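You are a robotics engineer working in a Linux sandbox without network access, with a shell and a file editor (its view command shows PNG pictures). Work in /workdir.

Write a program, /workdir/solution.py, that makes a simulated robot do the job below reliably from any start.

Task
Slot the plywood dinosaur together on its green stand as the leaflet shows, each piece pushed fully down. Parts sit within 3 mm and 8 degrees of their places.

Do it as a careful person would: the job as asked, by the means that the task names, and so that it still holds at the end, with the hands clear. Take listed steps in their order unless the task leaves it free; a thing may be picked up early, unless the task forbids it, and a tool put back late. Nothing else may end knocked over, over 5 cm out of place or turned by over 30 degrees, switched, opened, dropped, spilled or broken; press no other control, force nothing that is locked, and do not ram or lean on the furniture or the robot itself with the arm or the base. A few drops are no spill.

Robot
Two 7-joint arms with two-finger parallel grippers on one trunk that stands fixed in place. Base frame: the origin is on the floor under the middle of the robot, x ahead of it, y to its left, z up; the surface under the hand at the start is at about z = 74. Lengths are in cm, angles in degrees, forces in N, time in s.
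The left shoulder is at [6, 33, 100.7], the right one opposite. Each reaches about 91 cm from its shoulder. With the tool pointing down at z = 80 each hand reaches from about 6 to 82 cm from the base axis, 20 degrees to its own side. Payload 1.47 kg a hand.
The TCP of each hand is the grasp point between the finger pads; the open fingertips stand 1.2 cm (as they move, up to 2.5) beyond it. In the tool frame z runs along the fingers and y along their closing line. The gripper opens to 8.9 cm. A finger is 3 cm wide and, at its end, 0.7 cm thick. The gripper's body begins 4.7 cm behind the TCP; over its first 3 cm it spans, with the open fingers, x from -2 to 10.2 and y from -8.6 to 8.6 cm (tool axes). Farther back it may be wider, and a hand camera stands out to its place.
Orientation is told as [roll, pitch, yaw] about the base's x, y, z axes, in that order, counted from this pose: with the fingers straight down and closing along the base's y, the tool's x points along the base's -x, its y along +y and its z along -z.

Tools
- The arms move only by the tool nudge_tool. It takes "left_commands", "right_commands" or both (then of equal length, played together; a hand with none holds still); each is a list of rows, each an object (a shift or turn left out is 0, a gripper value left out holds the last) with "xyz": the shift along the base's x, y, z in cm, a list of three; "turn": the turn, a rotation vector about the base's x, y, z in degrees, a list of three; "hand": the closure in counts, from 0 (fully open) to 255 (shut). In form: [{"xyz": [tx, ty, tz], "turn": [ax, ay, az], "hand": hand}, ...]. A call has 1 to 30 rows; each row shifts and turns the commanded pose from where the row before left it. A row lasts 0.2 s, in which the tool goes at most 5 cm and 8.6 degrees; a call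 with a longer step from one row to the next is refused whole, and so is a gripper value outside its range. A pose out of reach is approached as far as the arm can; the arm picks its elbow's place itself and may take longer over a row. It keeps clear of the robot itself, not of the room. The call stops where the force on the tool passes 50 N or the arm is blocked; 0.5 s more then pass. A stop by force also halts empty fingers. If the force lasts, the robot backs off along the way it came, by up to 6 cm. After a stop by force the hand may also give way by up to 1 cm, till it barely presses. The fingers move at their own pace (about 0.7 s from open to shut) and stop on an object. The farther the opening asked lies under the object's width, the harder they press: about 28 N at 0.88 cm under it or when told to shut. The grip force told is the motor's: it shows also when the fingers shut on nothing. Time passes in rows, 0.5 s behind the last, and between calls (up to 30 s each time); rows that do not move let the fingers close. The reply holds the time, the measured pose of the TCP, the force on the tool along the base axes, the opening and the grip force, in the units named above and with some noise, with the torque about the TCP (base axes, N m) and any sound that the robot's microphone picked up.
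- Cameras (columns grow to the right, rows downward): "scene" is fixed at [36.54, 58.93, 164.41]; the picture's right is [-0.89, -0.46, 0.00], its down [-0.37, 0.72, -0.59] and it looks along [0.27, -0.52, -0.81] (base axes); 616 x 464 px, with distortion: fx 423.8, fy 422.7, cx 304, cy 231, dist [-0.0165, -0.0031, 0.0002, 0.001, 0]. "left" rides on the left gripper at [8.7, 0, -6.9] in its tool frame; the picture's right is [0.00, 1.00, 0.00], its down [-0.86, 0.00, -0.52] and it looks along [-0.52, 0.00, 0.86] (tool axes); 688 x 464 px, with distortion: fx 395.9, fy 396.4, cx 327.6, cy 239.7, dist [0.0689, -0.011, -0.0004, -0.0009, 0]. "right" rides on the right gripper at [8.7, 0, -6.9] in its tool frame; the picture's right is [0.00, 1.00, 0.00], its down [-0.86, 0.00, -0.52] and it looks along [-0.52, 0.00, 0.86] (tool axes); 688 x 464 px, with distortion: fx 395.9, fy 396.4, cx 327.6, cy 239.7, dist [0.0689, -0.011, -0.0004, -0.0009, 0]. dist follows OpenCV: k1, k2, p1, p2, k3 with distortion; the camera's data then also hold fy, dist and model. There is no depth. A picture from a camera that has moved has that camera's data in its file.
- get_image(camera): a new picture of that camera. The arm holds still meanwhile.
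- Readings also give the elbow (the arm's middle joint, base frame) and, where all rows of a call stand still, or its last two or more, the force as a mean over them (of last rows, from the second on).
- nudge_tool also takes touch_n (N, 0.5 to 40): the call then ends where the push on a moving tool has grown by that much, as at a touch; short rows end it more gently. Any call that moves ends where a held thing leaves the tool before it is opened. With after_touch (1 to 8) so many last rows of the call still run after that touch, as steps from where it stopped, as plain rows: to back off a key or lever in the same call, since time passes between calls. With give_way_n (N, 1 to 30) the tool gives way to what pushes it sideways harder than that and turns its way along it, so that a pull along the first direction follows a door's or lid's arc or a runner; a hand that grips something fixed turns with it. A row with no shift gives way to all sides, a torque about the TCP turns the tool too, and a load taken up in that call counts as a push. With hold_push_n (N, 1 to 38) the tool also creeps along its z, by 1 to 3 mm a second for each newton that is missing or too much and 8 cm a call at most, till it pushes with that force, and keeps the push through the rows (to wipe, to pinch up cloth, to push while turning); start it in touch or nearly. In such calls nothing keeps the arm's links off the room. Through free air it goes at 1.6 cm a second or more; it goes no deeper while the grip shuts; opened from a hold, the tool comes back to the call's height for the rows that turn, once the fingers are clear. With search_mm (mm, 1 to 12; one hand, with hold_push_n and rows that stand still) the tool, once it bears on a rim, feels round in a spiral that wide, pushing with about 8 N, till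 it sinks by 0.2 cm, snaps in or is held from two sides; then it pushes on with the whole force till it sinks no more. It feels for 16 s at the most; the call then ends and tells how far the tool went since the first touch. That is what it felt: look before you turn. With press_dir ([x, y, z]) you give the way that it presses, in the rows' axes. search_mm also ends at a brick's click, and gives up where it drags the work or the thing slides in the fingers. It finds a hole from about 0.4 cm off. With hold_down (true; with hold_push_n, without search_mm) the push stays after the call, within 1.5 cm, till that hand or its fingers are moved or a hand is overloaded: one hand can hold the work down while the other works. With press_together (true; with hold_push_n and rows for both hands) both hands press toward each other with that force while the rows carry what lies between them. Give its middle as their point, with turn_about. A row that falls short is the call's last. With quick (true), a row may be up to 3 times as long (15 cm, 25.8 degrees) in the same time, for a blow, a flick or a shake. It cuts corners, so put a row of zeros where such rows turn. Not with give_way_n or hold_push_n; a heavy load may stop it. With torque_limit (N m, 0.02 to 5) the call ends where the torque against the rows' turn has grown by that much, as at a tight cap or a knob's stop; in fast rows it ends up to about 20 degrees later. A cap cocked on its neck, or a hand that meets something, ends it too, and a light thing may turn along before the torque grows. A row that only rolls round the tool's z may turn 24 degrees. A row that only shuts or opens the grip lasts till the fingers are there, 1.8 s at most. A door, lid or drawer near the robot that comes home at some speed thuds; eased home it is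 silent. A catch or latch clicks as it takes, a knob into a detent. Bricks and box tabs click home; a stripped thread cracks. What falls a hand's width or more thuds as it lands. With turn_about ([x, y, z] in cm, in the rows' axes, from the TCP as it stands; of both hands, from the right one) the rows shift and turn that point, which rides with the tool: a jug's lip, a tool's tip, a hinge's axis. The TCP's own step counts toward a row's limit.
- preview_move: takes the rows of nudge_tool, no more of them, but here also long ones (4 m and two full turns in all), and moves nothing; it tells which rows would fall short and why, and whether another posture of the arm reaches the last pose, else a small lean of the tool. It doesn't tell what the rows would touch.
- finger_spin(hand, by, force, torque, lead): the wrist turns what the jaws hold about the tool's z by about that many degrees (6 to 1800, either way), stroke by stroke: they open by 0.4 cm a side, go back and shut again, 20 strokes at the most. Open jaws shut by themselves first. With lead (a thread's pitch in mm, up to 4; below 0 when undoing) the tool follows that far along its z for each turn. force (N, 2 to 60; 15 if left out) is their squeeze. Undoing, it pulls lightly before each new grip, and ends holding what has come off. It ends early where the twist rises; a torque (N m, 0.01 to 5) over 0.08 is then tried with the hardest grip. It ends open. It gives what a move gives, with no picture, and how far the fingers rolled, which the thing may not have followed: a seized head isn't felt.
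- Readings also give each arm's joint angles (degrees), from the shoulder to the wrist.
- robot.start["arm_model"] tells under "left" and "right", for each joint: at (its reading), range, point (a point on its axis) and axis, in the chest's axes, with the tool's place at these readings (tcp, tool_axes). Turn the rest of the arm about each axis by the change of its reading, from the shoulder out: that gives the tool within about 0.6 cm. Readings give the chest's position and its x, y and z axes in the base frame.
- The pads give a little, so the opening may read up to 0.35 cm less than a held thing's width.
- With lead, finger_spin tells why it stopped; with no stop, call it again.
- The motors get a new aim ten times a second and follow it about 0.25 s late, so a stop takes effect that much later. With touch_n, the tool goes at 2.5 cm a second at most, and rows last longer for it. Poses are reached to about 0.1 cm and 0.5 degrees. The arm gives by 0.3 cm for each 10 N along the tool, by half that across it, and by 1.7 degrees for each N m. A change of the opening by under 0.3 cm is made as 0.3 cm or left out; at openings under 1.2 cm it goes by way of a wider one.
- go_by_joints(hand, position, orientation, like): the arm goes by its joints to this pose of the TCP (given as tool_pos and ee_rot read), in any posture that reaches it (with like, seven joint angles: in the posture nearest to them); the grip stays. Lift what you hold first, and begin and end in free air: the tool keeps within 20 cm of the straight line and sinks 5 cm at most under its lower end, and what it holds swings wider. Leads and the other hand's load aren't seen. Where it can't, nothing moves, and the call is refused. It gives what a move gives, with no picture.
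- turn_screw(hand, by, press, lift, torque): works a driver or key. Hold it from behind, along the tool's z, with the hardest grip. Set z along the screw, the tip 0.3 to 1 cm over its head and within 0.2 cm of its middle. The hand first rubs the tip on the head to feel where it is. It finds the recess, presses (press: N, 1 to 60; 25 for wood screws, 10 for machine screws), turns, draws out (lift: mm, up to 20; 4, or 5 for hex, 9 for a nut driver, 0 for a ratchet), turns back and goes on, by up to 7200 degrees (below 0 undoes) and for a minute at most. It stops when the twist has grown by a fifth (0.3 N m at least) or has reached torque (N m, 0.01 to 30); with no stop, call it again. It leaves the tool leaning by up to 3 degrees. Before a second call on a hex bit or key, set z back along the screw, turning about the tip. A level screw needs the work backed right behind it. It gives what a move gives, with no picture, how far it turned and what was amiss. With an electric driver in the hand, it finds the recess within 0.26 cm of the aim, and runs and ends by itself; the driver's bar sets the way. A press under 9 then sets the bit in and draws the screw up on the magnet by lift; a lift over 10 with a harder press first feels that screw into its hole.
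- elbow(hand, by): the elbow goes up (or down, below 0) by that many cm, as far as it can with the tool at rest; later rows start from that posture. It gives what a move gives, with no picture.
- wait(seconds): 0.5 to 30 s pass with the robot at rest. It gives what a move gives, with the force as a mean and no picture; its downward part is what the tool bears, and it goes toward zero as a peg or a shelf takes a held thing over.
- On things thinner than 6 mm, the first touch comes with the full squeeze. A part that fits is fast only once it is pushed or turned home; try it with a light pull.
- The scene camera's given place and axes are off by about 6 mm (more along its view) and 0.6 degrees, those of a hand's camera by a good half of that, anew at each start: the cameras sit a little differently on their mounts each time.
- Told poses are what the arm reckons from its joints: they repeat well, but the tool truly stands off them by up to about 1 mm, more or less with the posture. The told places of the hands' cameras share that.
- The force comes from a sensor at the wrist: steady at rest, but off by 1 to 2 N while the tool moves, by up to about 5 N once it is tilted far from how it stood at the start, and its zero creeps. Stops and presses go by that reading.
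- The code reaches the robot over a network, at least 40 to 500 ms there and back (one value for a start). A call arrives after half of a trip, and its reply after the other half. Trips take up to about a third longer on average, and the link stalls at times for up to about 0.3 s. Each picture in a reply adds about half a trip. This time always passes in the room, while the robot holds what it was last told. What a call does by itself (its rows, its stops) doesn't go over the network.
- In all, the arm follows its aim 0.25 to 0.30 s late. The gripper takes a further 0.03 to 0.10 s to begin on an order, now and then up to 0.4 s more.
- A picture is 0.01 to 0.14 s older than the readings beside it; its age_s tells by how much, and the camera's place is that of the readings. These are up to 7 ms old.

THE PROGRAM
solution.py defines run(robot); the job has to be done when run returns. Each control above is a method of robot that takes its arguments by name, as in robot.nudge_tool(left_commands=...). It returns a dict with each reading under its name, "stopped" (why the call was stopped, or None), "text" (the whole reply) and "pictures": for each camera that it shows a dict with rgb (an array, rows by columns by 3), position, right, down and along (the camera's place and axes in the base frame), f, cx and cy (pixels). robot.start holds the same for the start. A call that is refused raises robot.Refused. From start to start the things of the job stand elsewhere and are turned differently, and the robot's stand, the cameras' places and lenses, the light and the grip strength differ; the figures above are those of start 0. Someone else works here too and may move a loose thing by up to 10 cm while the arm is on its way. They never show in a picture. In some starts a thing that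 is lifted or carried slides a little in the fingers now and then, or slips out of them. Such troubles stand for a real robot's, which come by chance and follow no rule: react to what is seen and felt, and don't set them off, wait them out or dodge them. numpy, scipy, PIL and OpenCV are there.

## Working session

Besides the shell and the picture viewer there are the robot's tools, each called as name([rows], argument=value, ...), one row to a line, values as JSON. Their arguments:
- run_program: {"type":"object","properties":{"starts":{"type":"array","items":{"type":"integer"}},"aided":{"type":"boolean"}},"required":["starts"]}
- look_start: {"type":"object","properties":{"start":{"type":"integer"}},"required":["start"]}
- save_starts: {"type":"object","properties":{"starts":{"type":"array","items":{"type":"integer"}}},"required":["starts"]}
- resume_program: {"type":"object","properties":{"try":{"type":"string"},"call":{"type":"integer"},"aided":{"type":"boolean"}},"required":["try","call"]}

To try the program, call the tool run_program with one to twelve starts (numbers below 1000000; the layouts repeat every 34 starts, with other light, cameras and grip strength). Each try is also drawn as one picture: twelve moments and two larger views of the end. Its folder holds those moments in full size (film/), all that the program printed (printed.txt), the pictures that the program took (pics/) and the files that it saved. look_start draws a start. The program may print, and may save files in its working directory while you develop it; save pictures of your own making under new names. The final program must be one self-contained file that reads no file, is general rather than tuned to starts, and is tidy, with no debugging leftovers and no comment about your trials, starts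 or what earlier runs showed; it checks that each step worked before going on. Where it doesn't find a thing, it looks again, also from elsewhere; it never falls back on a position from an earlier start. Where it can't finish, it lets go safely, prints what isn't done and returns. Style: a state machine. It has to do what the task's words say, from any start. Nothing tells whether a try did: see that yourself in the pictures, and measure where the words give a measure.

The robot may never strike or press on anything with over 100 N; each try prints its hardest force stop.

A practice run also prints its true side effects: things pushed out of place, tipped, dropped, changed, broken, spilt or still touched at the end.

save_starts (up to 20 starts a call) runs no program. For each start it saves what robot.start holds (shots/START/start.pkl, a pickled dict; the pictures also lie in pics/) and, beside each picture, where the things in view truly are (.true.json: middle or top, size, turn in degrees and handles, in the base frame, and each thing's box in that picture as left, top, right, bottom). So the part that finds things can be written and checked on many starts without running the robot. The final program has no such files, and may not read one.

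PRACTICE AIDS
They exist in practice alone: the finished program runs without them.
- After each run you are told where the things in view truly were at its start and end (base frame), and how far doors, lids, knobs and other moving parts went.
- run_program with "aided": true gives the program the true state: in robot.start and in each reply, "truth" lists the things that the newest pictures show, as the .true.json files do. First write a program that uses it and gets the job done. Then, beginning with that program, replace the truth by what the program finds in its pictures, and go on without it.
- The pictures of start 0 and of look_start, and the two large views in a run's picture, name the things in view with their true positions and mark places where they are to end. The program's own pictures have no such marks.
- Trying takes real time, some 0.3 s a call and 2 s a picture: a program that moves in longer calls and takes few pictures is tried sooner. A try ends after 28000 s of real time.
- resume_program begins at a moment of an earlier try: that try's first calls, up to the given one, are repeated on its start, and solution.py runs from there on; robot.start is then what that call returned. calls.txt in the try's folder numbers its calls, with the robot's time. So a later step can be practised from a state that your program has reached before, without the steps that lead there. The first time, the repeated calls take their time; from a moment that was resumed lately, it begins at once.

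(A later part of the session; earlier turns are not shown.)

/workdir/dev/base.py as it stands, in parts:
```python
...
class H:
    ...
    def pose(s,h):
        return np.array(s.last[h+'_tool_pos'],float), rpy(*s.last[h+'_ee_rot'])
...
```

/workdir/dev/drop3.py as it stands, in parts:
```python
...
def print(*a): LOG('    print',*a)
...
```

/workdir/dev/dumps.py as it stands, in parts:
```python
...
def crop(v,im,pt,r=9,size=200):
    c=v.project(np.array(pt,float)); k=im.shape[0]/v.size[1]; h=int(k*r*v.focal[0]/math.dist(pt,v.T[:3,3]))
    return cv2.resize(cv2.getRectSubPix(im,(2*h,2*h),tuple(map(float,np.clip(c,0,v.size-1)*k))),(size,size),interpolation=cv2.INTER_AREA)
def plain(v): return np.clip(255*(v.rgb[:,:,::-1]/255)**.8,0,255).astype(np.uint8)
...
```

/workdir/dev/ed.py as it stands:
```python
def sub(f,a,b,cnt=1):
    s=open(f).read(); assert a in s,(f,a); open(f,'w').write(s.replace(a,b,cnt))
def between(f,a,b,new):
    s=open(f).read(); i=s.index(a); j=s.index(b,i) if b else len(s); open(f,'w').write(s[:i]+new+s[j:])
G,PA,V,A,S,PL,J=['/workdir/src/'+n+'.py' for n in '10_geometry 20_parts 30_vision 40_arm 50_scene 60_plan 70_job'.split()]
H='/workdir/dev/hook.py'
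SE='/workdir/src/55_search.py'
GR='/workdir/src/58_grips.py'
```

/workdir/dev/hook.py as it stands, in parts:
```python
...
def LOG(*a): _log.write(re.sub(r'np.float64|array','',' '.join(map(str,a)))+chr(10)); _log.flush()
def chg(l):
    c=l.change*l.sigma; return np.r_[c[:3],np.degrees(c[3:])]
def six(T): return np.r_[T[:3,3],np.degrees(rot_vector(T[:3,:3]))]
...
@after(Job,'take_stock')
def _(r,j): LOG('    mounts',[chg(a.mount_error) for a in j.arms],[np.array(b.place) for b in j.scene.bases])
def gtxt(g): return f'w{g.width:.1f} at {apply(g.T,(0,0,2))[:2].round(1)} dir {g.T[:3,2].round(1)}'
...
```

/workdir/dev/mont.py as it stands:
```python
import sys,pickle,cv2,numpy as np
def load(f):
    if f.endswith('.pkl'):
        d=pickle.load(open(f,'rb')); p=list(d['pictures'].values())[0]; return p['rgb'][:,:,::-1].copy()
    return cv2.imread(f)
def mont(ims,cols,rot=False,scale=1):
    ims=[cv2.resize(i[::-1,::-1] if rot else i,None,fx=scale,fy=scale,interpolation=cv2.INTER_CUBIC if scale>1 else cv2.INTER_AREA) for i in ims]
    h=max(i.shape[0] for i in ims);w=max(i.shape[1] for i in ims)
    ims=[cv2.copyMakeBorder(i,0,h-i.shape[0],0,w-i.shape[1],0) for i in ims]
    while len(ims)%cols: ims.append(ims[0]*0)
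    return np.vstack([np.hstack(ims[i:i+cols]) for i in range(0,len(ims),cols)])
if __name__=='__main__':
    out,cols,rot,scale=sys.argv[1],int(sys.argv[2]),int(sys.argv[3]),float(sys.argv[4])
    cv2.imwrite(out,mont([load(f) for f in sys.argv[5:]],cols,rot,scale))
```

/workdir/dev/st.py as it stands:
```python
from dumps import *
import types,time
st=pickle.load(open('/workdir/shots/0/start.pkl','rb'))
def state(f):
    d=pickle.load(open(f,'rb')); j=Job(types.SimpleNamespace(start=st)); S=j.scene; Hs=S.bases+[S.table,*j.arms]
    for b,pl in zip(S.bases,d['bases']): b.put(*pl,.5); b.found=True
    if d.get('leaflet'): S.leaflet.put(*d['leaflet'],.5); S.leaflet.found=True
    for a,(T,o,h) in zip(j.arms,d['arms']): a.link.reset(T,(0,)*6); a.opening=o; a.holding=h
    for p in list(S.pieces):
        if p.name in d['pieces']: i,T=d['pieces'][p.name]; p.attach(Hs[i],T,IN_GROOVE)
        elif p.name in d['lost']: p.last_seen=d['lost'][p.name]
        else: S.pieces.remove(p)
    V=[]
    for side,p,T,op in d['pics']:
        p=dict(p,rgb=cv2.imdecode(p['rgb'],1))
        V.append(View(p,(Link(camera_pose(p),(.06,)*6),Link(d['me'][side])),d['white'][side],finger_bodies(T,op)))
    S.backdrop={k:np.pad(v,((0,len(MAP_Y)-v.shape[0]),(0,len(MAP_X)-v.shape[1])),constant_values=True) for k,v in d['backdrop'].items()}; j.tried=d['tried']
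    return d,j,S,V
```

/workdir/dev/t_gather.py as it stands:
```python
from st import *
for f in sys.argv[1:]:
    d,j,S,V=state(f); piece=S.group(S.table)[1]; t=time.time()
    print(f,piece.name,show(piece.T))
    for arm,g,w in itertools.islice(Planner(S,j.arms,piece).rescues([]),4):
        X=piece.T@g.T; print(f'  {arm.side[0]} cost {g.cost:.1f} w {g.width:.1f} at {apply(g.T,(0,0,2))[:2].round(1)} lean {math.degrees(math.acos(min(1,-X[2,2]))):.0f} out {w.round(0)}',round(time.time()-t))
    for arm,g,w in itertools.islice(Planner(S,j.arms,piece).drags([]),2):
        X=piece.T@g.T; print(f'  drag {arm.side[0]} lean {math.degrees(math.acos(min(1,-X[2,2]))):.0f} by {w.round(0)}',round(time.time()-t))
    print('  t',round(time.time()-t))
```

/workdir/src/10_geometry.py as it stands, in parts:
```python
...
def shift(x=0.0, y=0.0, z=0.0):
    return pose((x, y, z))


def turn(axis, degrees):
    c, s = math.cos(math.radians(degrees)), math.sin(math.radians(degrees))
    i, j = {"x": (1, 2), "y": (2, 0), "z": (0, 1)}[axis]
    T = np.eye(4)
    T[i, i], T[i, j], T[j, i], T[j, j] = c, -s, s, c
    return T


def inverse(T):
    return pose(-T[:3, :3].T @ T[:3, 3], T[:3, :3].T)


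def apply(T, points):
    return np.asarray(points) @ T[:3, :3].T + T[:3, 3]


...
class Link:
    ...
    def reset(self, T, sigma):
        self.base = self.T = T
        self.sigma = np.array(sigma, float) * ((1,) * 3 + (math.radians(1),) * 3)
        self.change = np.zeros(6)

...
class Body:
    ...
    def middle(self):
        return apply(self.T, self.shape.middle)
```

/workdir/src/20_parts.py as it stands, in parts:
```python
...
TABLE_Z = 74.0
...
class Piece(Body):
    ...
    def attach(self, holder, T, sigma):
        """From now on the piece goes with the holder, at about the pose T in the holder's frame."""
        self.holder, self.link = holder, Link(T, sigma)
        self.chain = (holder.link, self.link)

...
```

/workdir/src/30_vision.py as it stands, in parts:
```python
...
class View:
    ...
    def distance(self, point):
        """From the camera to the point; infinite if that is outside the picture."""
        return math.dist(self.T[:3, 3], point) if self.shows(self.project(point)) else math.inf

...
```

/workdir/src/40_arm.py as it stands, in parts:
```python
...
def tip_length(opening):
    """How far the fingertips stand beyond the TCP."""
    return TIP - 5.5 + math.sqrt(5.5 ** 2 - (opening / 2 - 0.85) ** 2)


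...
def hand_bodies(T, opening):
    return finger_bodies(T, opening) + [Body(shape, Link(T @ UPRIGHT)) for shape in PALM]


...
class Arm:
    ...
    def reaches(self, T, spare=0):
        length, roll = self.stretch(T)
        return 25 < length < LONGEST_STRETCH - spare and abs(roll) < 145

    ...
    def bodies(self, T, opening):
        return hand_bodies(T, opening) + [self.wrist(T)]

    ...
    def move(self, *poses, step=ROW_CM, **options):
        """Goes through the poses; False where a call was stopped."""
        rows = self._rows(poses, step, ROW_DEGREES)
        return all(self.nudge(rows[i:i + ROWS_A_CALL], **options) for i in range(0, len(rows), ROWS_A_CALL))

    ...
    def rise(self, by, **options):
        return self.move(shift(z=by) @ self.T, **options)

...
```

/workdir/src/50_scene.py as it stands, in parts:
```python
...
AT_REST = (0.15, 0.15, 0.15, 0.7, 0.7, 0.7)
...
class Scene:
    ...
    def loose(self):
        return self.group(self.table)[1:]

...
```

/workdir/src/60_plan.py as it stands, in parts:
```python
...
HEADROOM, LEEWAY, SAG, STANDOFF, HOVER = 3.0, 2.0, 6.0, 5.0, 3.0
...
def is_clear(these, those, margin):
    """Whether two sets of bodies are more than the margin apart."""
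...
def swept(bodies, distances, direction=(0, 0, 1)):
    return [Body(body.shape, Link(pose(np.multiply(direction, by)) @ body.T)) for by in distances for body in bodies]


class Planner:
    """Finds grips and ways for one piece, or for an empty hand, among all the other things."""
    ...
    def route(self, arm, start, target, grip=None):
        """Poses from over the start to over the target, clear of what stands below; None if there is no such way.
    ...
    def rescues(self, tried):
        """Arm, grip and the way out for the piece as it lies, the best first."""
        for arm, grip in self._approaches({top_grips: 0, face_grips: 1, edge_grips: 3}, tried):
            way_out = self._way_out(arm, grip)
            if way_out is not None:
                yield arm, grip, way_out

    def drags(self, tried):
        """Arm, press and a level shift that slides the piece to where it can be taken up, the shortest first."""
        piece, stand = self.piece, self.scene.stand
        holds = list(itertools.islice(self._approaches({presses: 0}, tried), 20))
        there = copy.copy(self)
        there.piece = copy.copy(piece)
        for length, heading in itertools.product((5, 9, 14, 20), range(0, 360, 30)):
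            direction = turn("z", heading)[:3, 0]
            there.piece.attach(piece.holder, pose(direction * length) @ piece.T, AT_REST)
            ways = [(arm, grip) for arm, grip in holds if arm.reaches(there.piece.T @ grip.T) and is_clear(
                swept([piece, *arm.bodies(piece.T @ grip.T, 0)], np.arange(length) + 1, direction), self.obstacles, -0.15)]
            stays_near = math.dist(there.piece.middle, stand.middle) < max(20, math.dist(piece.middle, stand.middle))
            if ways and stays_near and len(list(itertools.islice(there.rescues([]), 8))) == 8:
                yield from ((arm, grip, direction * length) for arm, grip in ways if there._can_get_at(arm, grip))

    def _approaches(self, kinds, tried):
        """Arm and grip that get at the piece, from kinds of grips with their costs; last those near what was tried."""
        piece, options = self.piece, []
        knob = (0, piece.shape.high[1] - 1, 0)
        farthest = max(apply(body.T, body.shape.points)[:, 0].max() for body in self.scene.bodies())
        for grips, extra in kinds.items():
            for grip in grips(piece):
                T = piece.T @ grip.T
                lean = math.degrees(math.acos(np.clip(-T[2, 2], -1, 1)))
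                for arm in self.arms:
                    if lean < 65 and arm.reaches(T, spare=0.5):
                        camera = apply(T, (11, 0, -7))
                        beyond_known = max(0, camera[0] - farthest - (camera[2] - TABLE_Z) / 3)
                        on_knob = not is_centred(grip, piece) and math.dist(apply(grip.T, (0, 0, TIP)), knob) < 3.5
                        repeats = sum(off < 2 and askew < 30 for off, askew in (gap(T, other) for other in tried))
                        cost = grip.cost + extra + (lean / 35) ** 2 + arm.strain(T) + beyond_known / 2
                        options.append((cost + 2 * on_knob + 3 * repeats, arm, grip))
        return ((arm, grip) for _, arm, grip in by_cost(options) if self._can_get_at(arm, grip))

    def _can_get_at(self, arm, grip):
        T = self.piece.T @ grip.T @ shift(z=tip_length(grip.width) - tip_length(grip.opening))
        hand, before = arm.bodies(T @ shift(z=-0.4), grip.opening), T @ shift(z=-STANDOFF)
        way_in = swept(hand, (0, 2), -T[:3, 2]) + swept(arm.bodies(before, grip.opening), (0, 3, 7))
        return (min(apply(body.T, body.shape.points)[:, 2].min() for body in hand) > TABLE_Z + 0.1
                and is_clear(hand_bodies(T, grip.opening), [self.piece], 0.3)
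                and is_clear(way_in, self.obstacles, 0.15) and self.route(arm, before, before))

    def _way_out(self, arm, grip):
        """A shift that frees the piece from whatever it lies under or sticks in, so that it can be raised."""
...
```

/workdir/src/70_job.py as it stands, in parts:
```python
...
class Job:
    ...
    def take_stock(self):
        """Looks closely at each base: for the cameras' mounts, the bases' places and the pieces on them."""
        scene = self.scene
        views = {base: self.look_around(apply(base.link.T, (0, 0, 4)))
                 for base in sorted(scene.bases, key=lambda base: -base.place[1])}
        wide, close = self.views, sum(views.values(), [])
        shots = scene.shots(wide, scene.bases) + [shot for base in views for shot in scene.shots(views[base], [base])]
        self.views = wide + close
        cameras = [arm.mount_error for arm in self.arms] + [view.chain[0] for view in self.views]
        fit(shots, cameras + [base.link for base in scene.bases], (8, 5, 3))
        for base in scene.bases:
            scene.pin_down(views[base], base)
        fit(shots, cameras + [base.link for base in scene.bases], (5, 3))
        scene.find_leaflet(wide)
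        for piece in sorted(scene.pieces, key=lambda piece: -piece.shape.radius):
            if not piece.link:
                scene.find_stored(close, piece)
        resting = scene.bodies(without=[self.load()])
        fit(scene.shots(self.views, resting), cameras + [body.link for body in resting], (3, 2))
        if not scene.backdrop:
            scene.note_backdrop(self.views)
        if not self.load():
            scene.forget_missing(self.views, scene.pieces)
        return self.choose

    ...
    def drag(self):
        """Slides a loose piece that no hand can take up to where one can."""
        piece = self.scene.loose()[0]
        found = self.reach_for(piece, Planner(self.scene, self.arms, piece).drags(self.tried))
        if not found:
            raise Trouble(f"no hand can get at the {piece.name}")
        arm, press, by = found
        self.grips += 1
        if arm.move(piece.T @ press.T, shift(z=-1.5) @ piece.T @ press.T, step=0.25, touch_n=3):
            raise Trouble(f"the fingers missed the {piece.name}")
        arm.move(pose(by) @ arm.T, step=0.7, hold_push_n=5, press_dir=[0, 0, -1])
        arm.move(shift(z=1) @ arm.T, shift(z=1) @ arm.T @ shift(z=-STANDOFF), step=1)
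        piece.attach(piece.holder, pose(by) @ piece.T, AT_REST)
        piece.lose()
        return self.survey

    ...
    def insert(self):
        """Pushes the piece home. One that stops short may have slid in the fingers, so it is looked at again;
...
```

```bash
cd /workdir && sed -n '/^\[546 856s\] carry/,/^\[608 /p' runs/029_start403/log.txt | grep -v "refused\|TILTED\|cpu" | sed 's/  */ /g' | cut -c1-150 | head -48; python3 - <<'E'
import sys; sys.path.insert(0,'dev')
import cv2,glob
from mont import mont
cv2.imwrite('view/a.png',mont([cv2.imread(f'runs/029_start403/ov_{n}.jpg') for n in('557_right','558_left','588_left','589_right')],2,0,.7))
E
```

```text
[546 856s] carry
 refit ['551_right'] block 0.96 [ 0.02 -0.01 -0.02 -0. -0.05 -0.01]
[551 866s] align
 refit ['557_right', '558_left'] block 0.93 [-0. 0.02 -0.03 0.01 -0.04 -0.06] ('cam', ([ 0.45, -0.12, -0.09, 0.11, 0.39, -0.02]))
 refit_piece ['557_right', '558_left'] [(0.51), (0.91)] [-0.2 -0.48 0. 0.03 -0.05 -0.94]
 refit_piece ['557_right', '558_left'] [(0.44), (0.92)] [-0.05 -0.1 0. -0.01 -0. 0.11]
 refit_piece ['557_right', '558_left'] [(0.44), (0.92)] [-0.01 -0.01 0. -0.01 0.01 0.05]
 NOTE in_hand search 0.81 vs [(0.44), (0.92)]
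 NOTE slid blue rib 0.7 err 0.9
 refit ['557_right', '558_left'] block 0.93 [-0. 0. -0.03 0.01 -0.05 -0. ] ('cam', ([ 0.44, -0.11, -0.1 , 0.11, 0.39, -0.02]))
 held [(0.86), (0.93)] [ 0.74 0.51 -0. 0.09 0. 0.45]
[558 872s] insert
 push entry [-0.02 1.84 0.04 0.33 -0.11 0.21] F [-0.51 -0.1 -0. ] M [0.01 0.04 0.07]
 push 5 [-0.01 0.09 0.03 0.33 -0.11 0.11] F [ 0. 0.1 -0.51] M [-0.03 0.06 0. ]
 INSERT blue rib [-0.01 0.09 0.03 0.33 -0.11 0.11] shorts [0.09] 
[563 880s] release
 refit ['566_right', '567_left'] block 0.92 [-0.02 -0.01 -0. 0. -0.03 0.02] ('cam', ([ 0.44, -0.11, -0.1 , 0.11, 0.38, -0.02]))
 seen [0.81]
[567 882s] choose
 PLAN blue rib left stand cost 2.5 w0.6 at [-0.1 7.8] dir [-0.2 -1. -0. ]
[567 882s] pick
 refit ['573_left'] block 0.96 [-0.74 -0.11 -0.14 -0.01 0.02 -0.06]
 grasp left 0.6 0.64 [1.2, -2.4, 0.9] lean 10
[579 903s] carry
 refit ['583_left'] stand 0.89 [-0.7 -0.12 -0.05 -0.03 0.08 -0.08]
[583 906s] align
 refit ['588_left', '589_right'] stand 0.89 [ 0.05 -0.01 -0.07 -0.04 0.07 0.05] ('cam', ([-0.03, -0.24, 0.31, 0.19, 0.02, 0.05]))
 refit_piece ['588_left', '589_right'] [(0.03), (0.92)] [-0.04 0.16 -0.01 -0.07 -0.1 0.34]
 refit_piece ['588_left', '589_right'] [(0.0), (0.92)] [-0. 0.02 -0.01 -0.03 -0.08 -0.05]
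 refit_piece ['588_left', '589_right'] [(0.0), (0.92)] [-0. 0.01 -0. 0.02 -0.06 0.02]
 NOTE in_hand search 0.58 vs [(0.0), (0.92)]
 refit ['588_left', '589_right'] stand 0.89 [ 0. -0. -0.08 -0.04 0.07 -0. ] ('cam', ([-0.03, -0.24, 0.3 , 0.2 , 0.02, 0.05]))
 held [(0.0), (0.9)] [ 0.01 0.41 0. -0.18 -0.1 -0.24]
[589 915s] insert
 push entry [-0.05 4.65 0.01 -0. 0.12 -0.17] F [-0.88 0. 0.22] M [0.01 0.02 0.12]
 push 5 [-0.09 3.13 0.03 -0. 0.02 -0.17] F [-0.81 0.4 0.01] M [-0. 0.02 0.12]
 push 11 [-0.18 3.08 0.03 0.1 0. -0.47] F [-0.63 0.9 -0.22] M [-0.02 0.01 0.1 ]
 INSERT blue rib [ 0.03 7.15 -0.03 0.1 0. 0.23] shorts [3.13 3.08] NOTE
[593 925s] align
 refit ['597_left', '598_right'] stand 0.91 [-0.02 0.01 -0.06 -0.04 0.09 -0.05] ('cam', ([-0.27, -0.24, 0.3 , 0.13, -0.07, 0.06]))
 refit_piece ['597_left', '598_right'] [(0.02), (0.92)] [ 0.21 -0.44 -0. -0.03 0.05 1.72]
 refit_piece ['597_left', '598_right'] [(0.0), (0.92)] [ 0.01 -0.04 0. -0. 0.02 0.17]
 refit_piece ['597_left', '598_right'] [(0.02), (0.92)] [ 0. -0. 0. -0. 0.01 0.02]
 NOTE in_hand search 0.89 vs [(0.02), (0.92)]
 NOTE slid blue rib 1.3 err 0.7
 refit ['597_left', '598_right'] stand 0.91 [ 0. -0. -0.06 -0.04 0.09 -0. ] ('cam', ([-0.27, -0.23, 0.29, 0.14, -0.07, 0.07]))
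 held [(0.03), (0.91)] [ 0.67 1.06 0.02 -0.2 0.28 -1.23]
[598 931s] insert
```

View /workdir/view/a.png

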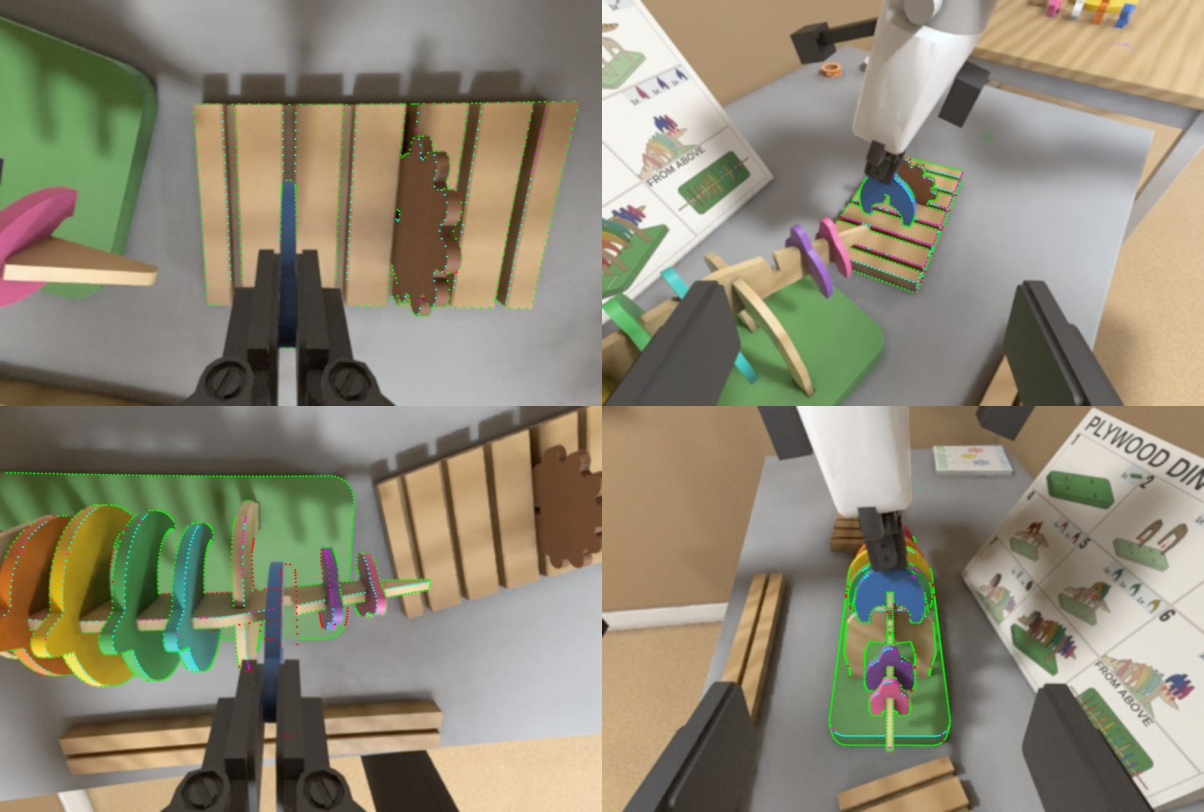

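```bash
cd /workdir && export OMP_NUM_THREADS=1 OPENBLAS_NUM_THREADS=1; grep mounts runs/029_start403/log.txt | head -4 | cut -c1-112; sed -n '/^class Link/,/^def chained/p' src/10_geometry.py; cat > /tmp/e.py <<'E'
exec(open('/workdir/dev/ed.py').read())
sub(J,'''        if not scene.backdrop:
''','''        for arm in self.arms:
            arm.mount_error.reset(arm.mount_error.T, (0.08,) * 6)
        if not scene.backdrop:
''')
sub(H,"LOG('    mounts',[chg(a.mount_error) for a in j.arms]","LOG('    mounts',[six(a.mount_error.T) for a in j.arms]")
E
python3 /tmp/e.py; mkdir -p keep; for x in 376:0465 377:1294 377:1388 402:0386 403:1587 404:0539 405:1218; do cp runs/029_start${x%:*}/state_${x#*:}_gather.pkl keep/g_${x%:*}_${x#*:}.pkl; done; cat > dev/t_why.py <<'E'
from st import *
for f in sys.argv[1:]:
    d,j,S,V=state(f); p=S.loose()[0]; P=Planner(S,j.arms,p)
    print(f[5:],p.name,p.middle.round(0),'nz',p.T[2,2].round(2),'in stand',apply(inverse(S.stand.T),p.middle).round(0),'leaf',np.round(S.leaflet.place) if S.leaflet.found else None)
    for kind in(face_grips,edge_grips,presses):
        C=Counter()
        for g in list(kind(p))[::1 if kind is not presses else 7]:
            T=p.T@g.T; lean=math.degrees(math.acos(np.clip(-T[2,2],-1,1)))
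            if lean>=65: continue
            for arm in j.arms:
                if not arm.reaches(T,.5): continue
                X=T@shift(z=tip_length(g.width)-tip_length(g.opening))
                hand,before=arm.bodies(X@shift(z=-.4),g.opening),X@shift(z=-STANDOFF)
                if min(apply(b.T,b.shape.points)[:,2].min() for b in hand)<=TABLE_Z+.1: C['table']+=1; continue
                if not is_clear(hand_bodies(X,g.opening),[p],.3): C['self']+=1; continue
                for tag,bs in(('fin',hand[:6]),('palm',hand[6:8]),('wrist',hand[8:]),('in',swept(hand,(2,),-X[:3,2])),('down',swept(arm.bodies(before,g.opening),(0,3,7)))):
                    o=next((o for o in P.obstacles if not is_clear(bs,[o],.15)),None)
                    if o: C[tag+':'+o.name[:5]]+=1; break
                else: C['route' if not P.route(arm,before,before) else 'OK' if kind is presses or P._way_out(arm,g) is not None else 'out']+=1
        print('   ',kind.__name__[:5],' '.join(f'{k}={v}' for k,v in C.most_common()))
E
ls keep/g_* | xargs -n 4 -P 2 python3 dev/t_why.py
```

```text
    mounts [([ 0.52,  0.07, -0.08,  0.19,  0.27, -0.12]), ([-0.01,  0.1 ,  0.23, -0.33, -0.02, -0.35])] [([ 65.8
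    mounts [([ 0.53,  0.06, -0.09,  0.16,  0.25, -0.08]), ([ 0.01,  0.06,  0.2 , -0.39, -0.02, -0.32])] [([ 65.8
    mounts [([0., 0., 0., 0., 0., 0.]), ([ 0.  ,  0.06,  0.18, -0.34, -0.04, -0.26])] [([ 65.89,  30.18, -97.61]
    mounts [([0., 0., 0., 0., 0., 0.]), ([-0.01,  0.11,  0.14, -0.29,  0.  , -0.27])] [([ 65.87,  30.18, -97.6 ]
class Link:
    """One pose in a chain of poses. A fit may change it by about sigma (three cm, three degrees)."""

    def __init__(self, T, sigma=(0,) * 6):
        self.reset(T, sigma)

    def reset(self, T, sigma):
        self.base = self.T = T
        self.sigma = np.array(sigma, float) * ((1,) * 3 + (math.radians(1),) * 3)
        self.change = np.zeros(6)

    def step(self, step):
        self.change = self.change + step
        by = self.change * self.sigma
        self.T = self.base @ pose(by[:3], rot_matrix(by[3:]))


def chained(chain):cp: cannot stat 'runs/029_start376/state_0465_gather.pkl': No such file or directory
cp: cannot stat 'runs/029_start377/state_1294_gather.pkl': No such file or directory
cp: cannot stat 'runs/029_start377/state_1388_gather.pkl': No such file or directory
cp: cannot stat 'runs/029_start402/state_0386_gather.pkl': No such file or directory
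cp: cannot stat 'runs/029_start403/state_1587_gather.pkl': No such file or directory
cp: cannot stat 'runs/029_start404/state_0539_gather.pkl': No such file or directory
cp: cannot stat 'runs/029_start405/state_1218_gather.pkl': No such file or directory
ls: cannot access 'keep/g_*': No such file or directory
```

```bash
cd /workdir && export OMP_NUM_THREADS=1 OPENBLAS_NUM_THREADS=1; ls runs/029_start376/state* runs/029_start404/state* | cut -c6- | tr '\n' ' '; echo; for x in 376:465 377:1294 377:1388 402:386 403:1587 404:539 405:1218; do r=${x%:*}; n=${x#*:}; f=$(ls runs/029_start$r/state_*_gather.pkl | awk -F_ -v n=$n '$3+0<=n' | tail -1); cp $f keep/g_${r}_$n.pkl; done; ls keep/g_* | xargs -n 4 -P 2 python3 dev/t_why.py
```

```text
029_start376/state_0386_gather.pkl 029_start376/state_0463_gather.pkl 029_start376/state_0505_gather.pkl 029_start376/state_0549_gather.pkl 029_start376/state_0622_found.pkl 029_start376/state_0622_gather.pkl 029_start376/state_0689_found.pkl 029_start376/state_0689_gather.pkl 029_start376/state_0704_hand_over.pkl 029_start376/state_0729_inhand.pkl 029_start376/state_0802_lost.pkl 029_start376/state_0853_lost.pkl 029_start376/state_0905_lost.pkl 029_start376/state_0956_lost.pkl 029_start404/state_0404_gather.pkl 029_start404/state_0422_hand_over.pkl 029_start404/state_0537_found.pkl 029_start404/state_0537_gather.pkl 029_start404/state_0583_gather.pkl 029_start404/state_0629_gather.pkl 029_start404/state_0676_gather.pkl 029_start404/state_0745_lost.pkl 029_start404/state_0805_lost.pkl 029_start404/state_0858_lost.pkl 029_start404/state_0914_lost.pkl 
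g_403_1587.pkl frill [78. 32. 74.] nz 1.0 in stand [-3. 12.  0.] leaf [94. 26. 97.]
    face_ 
    edge_ self=333 table=106 fin:leafl=36 fin:stand=34
    press table=28 palm:front=23 palm:hind =17 fin:front=15 palm:orang=10 fin:yello=9 fin:orang=8 fin:stand=7 fin:green=4 palm:backb=3 palm:teal =2 palm:red r=2 fin:hind =1 palm:green=1 palm:leafl=1
g_404_539.pkl horns [61. 40. 74.] nz -1.0 in stand [-20.  -1.   0.] leaf [88. 22. 95.]
    face_ 
    edge_ self=457 fin:stand=358 table=126 fin:block=9
    press fin:backb=97 OK=28 table=28 fin:stand=15 down:backb=7 palm:block=4 route=3 palm:front=1
g_405_1218.pkl horns [78. 51. 74.] nz -1.0 in stand [-19.   7.   0.] leaf [102.  40.  88.]
    face_ 
    edge_ fin:stand=111 self=71 palm:backb=39 table=21 palm:block=2
    press fin:backb=41 table=9 palm:backb=9 fin:stand=3 down:backb=1 fin:block=1 palm:block=1 palm:front=1
g_376_465.pkl blue rib [68. -5. 76.] nz 0.94 in stand [21.  6.  2.] leaf [86.  6. 93.]
    face_ 
    edge_ self=643 table=398 fin:stand=114 fin:backb=21 fin:pink =12 palm:backb=7 palm:pink =2
    press fin:backb=118 OK=36 fin:pink =35 palm:backb=25 palm:hind =17 table=9 palm:purpl=7 palm:pink =6 fin:purpl=4 wrist:front=2 fin:stand=2 palm:stand=2 route=2 palm:frill=2 in:frill=1 wrist:backb=1
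g_377_1294.pkl horns [95. 42. 77.] nz -0.74 in stand [-17.  18.   3.] leaf [103.  31.  84.]
    face_ 
    edge_ 
    press 
g_377_1388.pkl frill [87. 32. 74.] nz -1.0 in stand [-6. 13.  0.] leaf [103.  31.  84.]
    face_ 
    edge_ self=68 table=25 fin:stand=1
    press table=15 palm:front=10 fin:front=10 palm:hind =4 fin:orang=4 fin:stand=3 palm:stand=1 fin:yello=1
g_402_386.pkl blue rib [58.  7. 79.] nz -0.49 in stand [19. -0.  5.] leaf [80. 20. 97.]
    face_ fin:backb=74 fin:hind =36 fin:stand=24 table=12 fin:pink =2
    edge_ self=774 table=428 fin:stand=205 fin:block=48 fin:backb=26 out=6 down:frill=2
    press OK=149 fin:backb=30 palm:frill=28 palm:hind =19 fin:pink =18 fin:block=15 palm:block=6 table=4 palm:purpl=4 palm:backb=2 palm:pink =2 palm:green=2 fin:stand=2 fin:frill=1 route=1
```

```bash
cd /workdir && export OMP_NUM_THREADS=1 OPENBLAS_NUM_THREADS=1; cat > /tmp/e.py <<'E'
exec(open('/workdir/dev/ed.py').read())
between(PL,'''    def drags(self, tried):''','''    def _approaches''','''    def drags(self, tried):
        """Arm, press and a level shift that slides the piece to where it can be taken up, the shortest first.
        A piece that leans on something may be drawn past it, as it will tip over."""
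        piece = self.piece
        corners = np.vstack([apply(body.T, body.shape.points[::5]) for body in (*self.scene.bases, piece)])
        safe_ground = cv2.convexHull(np.float32(corners[:, :2]))
        holds = list(itertools.islice(self._approaches({presses: 0}, tried), 40))
        there = copy.copy(self)
        there.piece = copy.copy(piece)
        for margin in [-0.15] + [-0.8] * bool(abs(piece.T[2, 2]) < 0.99):
            for length, heading in itertools.product((5, 9, 14, 20), range(0, 360, 20)):
                direction, steps = turn("z", heading)[:3, 0], np.arange(length) + 1
                there.piece.attach(piece.holder, pose(direction * length) @ piece.T, AT_REST)
                if (cv2.pointPolygonTest(safe_ground, there.piece.middle[:2].tolist(), False) < 0
                        or not is_clear(swept([piece], steps, direction), self.obstacles, margin)):
                    continue
                ways = [(arm, grip) for arm, grip in holds if arm.reaches(there.piece.T @ grip.T) and is_clear(
                    swept(arm.bodies(piece.T @ grip.T @ shift(z=0.5), 0), steps, direction), self.obstacles, 0.1)]
                if ways and len(list(itertools.islice(there.rescues([]), 6))) == 6:
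                    yield from ((arm, grip, direction * length) for arm, grip in ways if there._can_get_at(arm, grip))

''')
sub(J,'''        arm.move(pose(by) @ arm.T, step=0.7, hold_push_n=5, press_dir=[0, 0, -1])
''','''        arm.rise(-0.2)
        arm.move(pose(by) @ arm.T, step=0.5, touch_n=10)
''')
E
python3 /tmp/e.py; sed -i 's/^    for arm,g,w in itertools.islice(Planner(S,j.arms,piece).rescues(\[\]),4)/    for arm,g,w in itertools.islice(Planner(S,j.arms,piece).rescues([]),1)/; s/drags(\[\]),2)/drags([]),1)/' dev/t_gather.py; ls keep/g_{404,376,402}* runs/022_start4/state_0551_gather.pkl | xargs -n 2 -P 2 python3 dev/t_gather.py
cat > /tmp/a.py <<'E'
import sys; sys.path.insert(0,'/workdir/dev')
from st import *
ims=[]
for f in sorted(glob.glob('runs/*/state_*_lost.pkl')):
    d=pickle.load(open(f,'rb'))
    if list(d['lost'])[:1]!=['horns']: continue
    t=[t for t in d['truth'] if 'horns' in t['name']]; print(f,t and (t[0]['centre'],t[0].get('tilt')),d['lost']['horns'].round(0))
for f in('runs/029_start377/state_1075_lost.pkl',):
    f=sorted(glob.glob('runs/029_start377/state_*_lost.pkl'))[0]
    d,j,S,V=state(f); pt=np.array([82.7,49.7,76.2])
    ims+=[crop(v,plain(v),pt,12,280) for v in sorted(V,key=lambda v:v.distance(pt))[:4]]
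f=[f for f in sorted(glob.glob('runs/025_start356/state_*_lost.pkl')) if 'horns' in pickle.load(open(f,'rb'))['lost']][0]
d,j,S,V=state(f); pt=np.array([55.1,55.8,76.2]); ims+=[crop(v,plain(v),pt,12,280) for v in sorted(V,key=lambda v:v.distance(pt))[:4]]
cv2.imwrite('view/a.png',mont(ims,4))
E
python3 /tmp/a.py
```

```text
keep/g_376_465.pkl blue rib [71.83 -3.25 75.28] [  6.67  18.93 111.99]
  drag r lean 45 by [-5.  0.  0.] 8
  t 8
keep/g_402_386.pkl blue rib [57.83  4.87 75.26] [121.61  21.52 137.08]
  drag r lean 13 by [-5.  2.  0.] 5
  t 5
keep/g_404_539.pkl horns [64.97 40.5  74.2 ] [179.55   0.32 -84.05]
  drag l lean 35 by [-9.  0.  0.] 11
  t 11
runs/022_start4/state_0551_gather.pkl pink rib [82.28  7.49 74.28] [ 179.86    0.19 -118.47]
  drag l lean 21 by [-5.  0.  0.] 3
  t 3
runs/021_start24/state_1110_lost.pkl ([68.1, 24.3, 76.2], 87) [61. 22. 95.]
runs/021_start24/state_1173_lost.pkl ([68.1, 24.3, 76.2], 87) [61. 22. 95.]
runs/021_start24/state_1236_lost.pkl ([68.1, 24.3, 76.2], 87) [61. 22. 95.]
runs/025_start351/state_0859_lost.pkl ([79.3, 47.9, 74.3], 90) [60. 44. 92.]
runs/025_start351/state_0917_lost.pkl ([79.3, 47.9, 74.3], 90) [60. 44. 92.]
runs/025_start351/state_0973_lost.pkl ([79.3, 47.9, 74.3], 90) [60. 44. 92.]
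runs/025_start351/state_1033_lost.pkl ([79.3, 47.9, 74.3], 90) [60. 44. 92.]
runs/025_start356/state_1008_lost.pkl ([55.1, 55.8, 76.2], 87) [61. 55. 96.]
runs/025_start356/state_1078_lost.pkl ([55.1, 55.8, 76.2], 87) [61. 55. 96.]
runs/025_start356/state_1147_lost.pkl ([55.1, 55.8, 76.2], 87) [61. 55. 96.]
runs/025_start356/state_1216_lost.pkl ([55.1, 55.8, 76.2], 87) [61. 55. 96.]
runs/029_start377/state_1066_lost.pkl ([82.7, 49.7, 76.2], 87) [76. 48. 99.]
runs/029_start377/state_1140_lost.pkl ([82.7, 49.7, 76.2], 87) [76. 48. 99.]
runs/029_start377/state_1218_lost.pkl ([82.7, 49.7, 76.2], 87) [76. 48. 99.]
```

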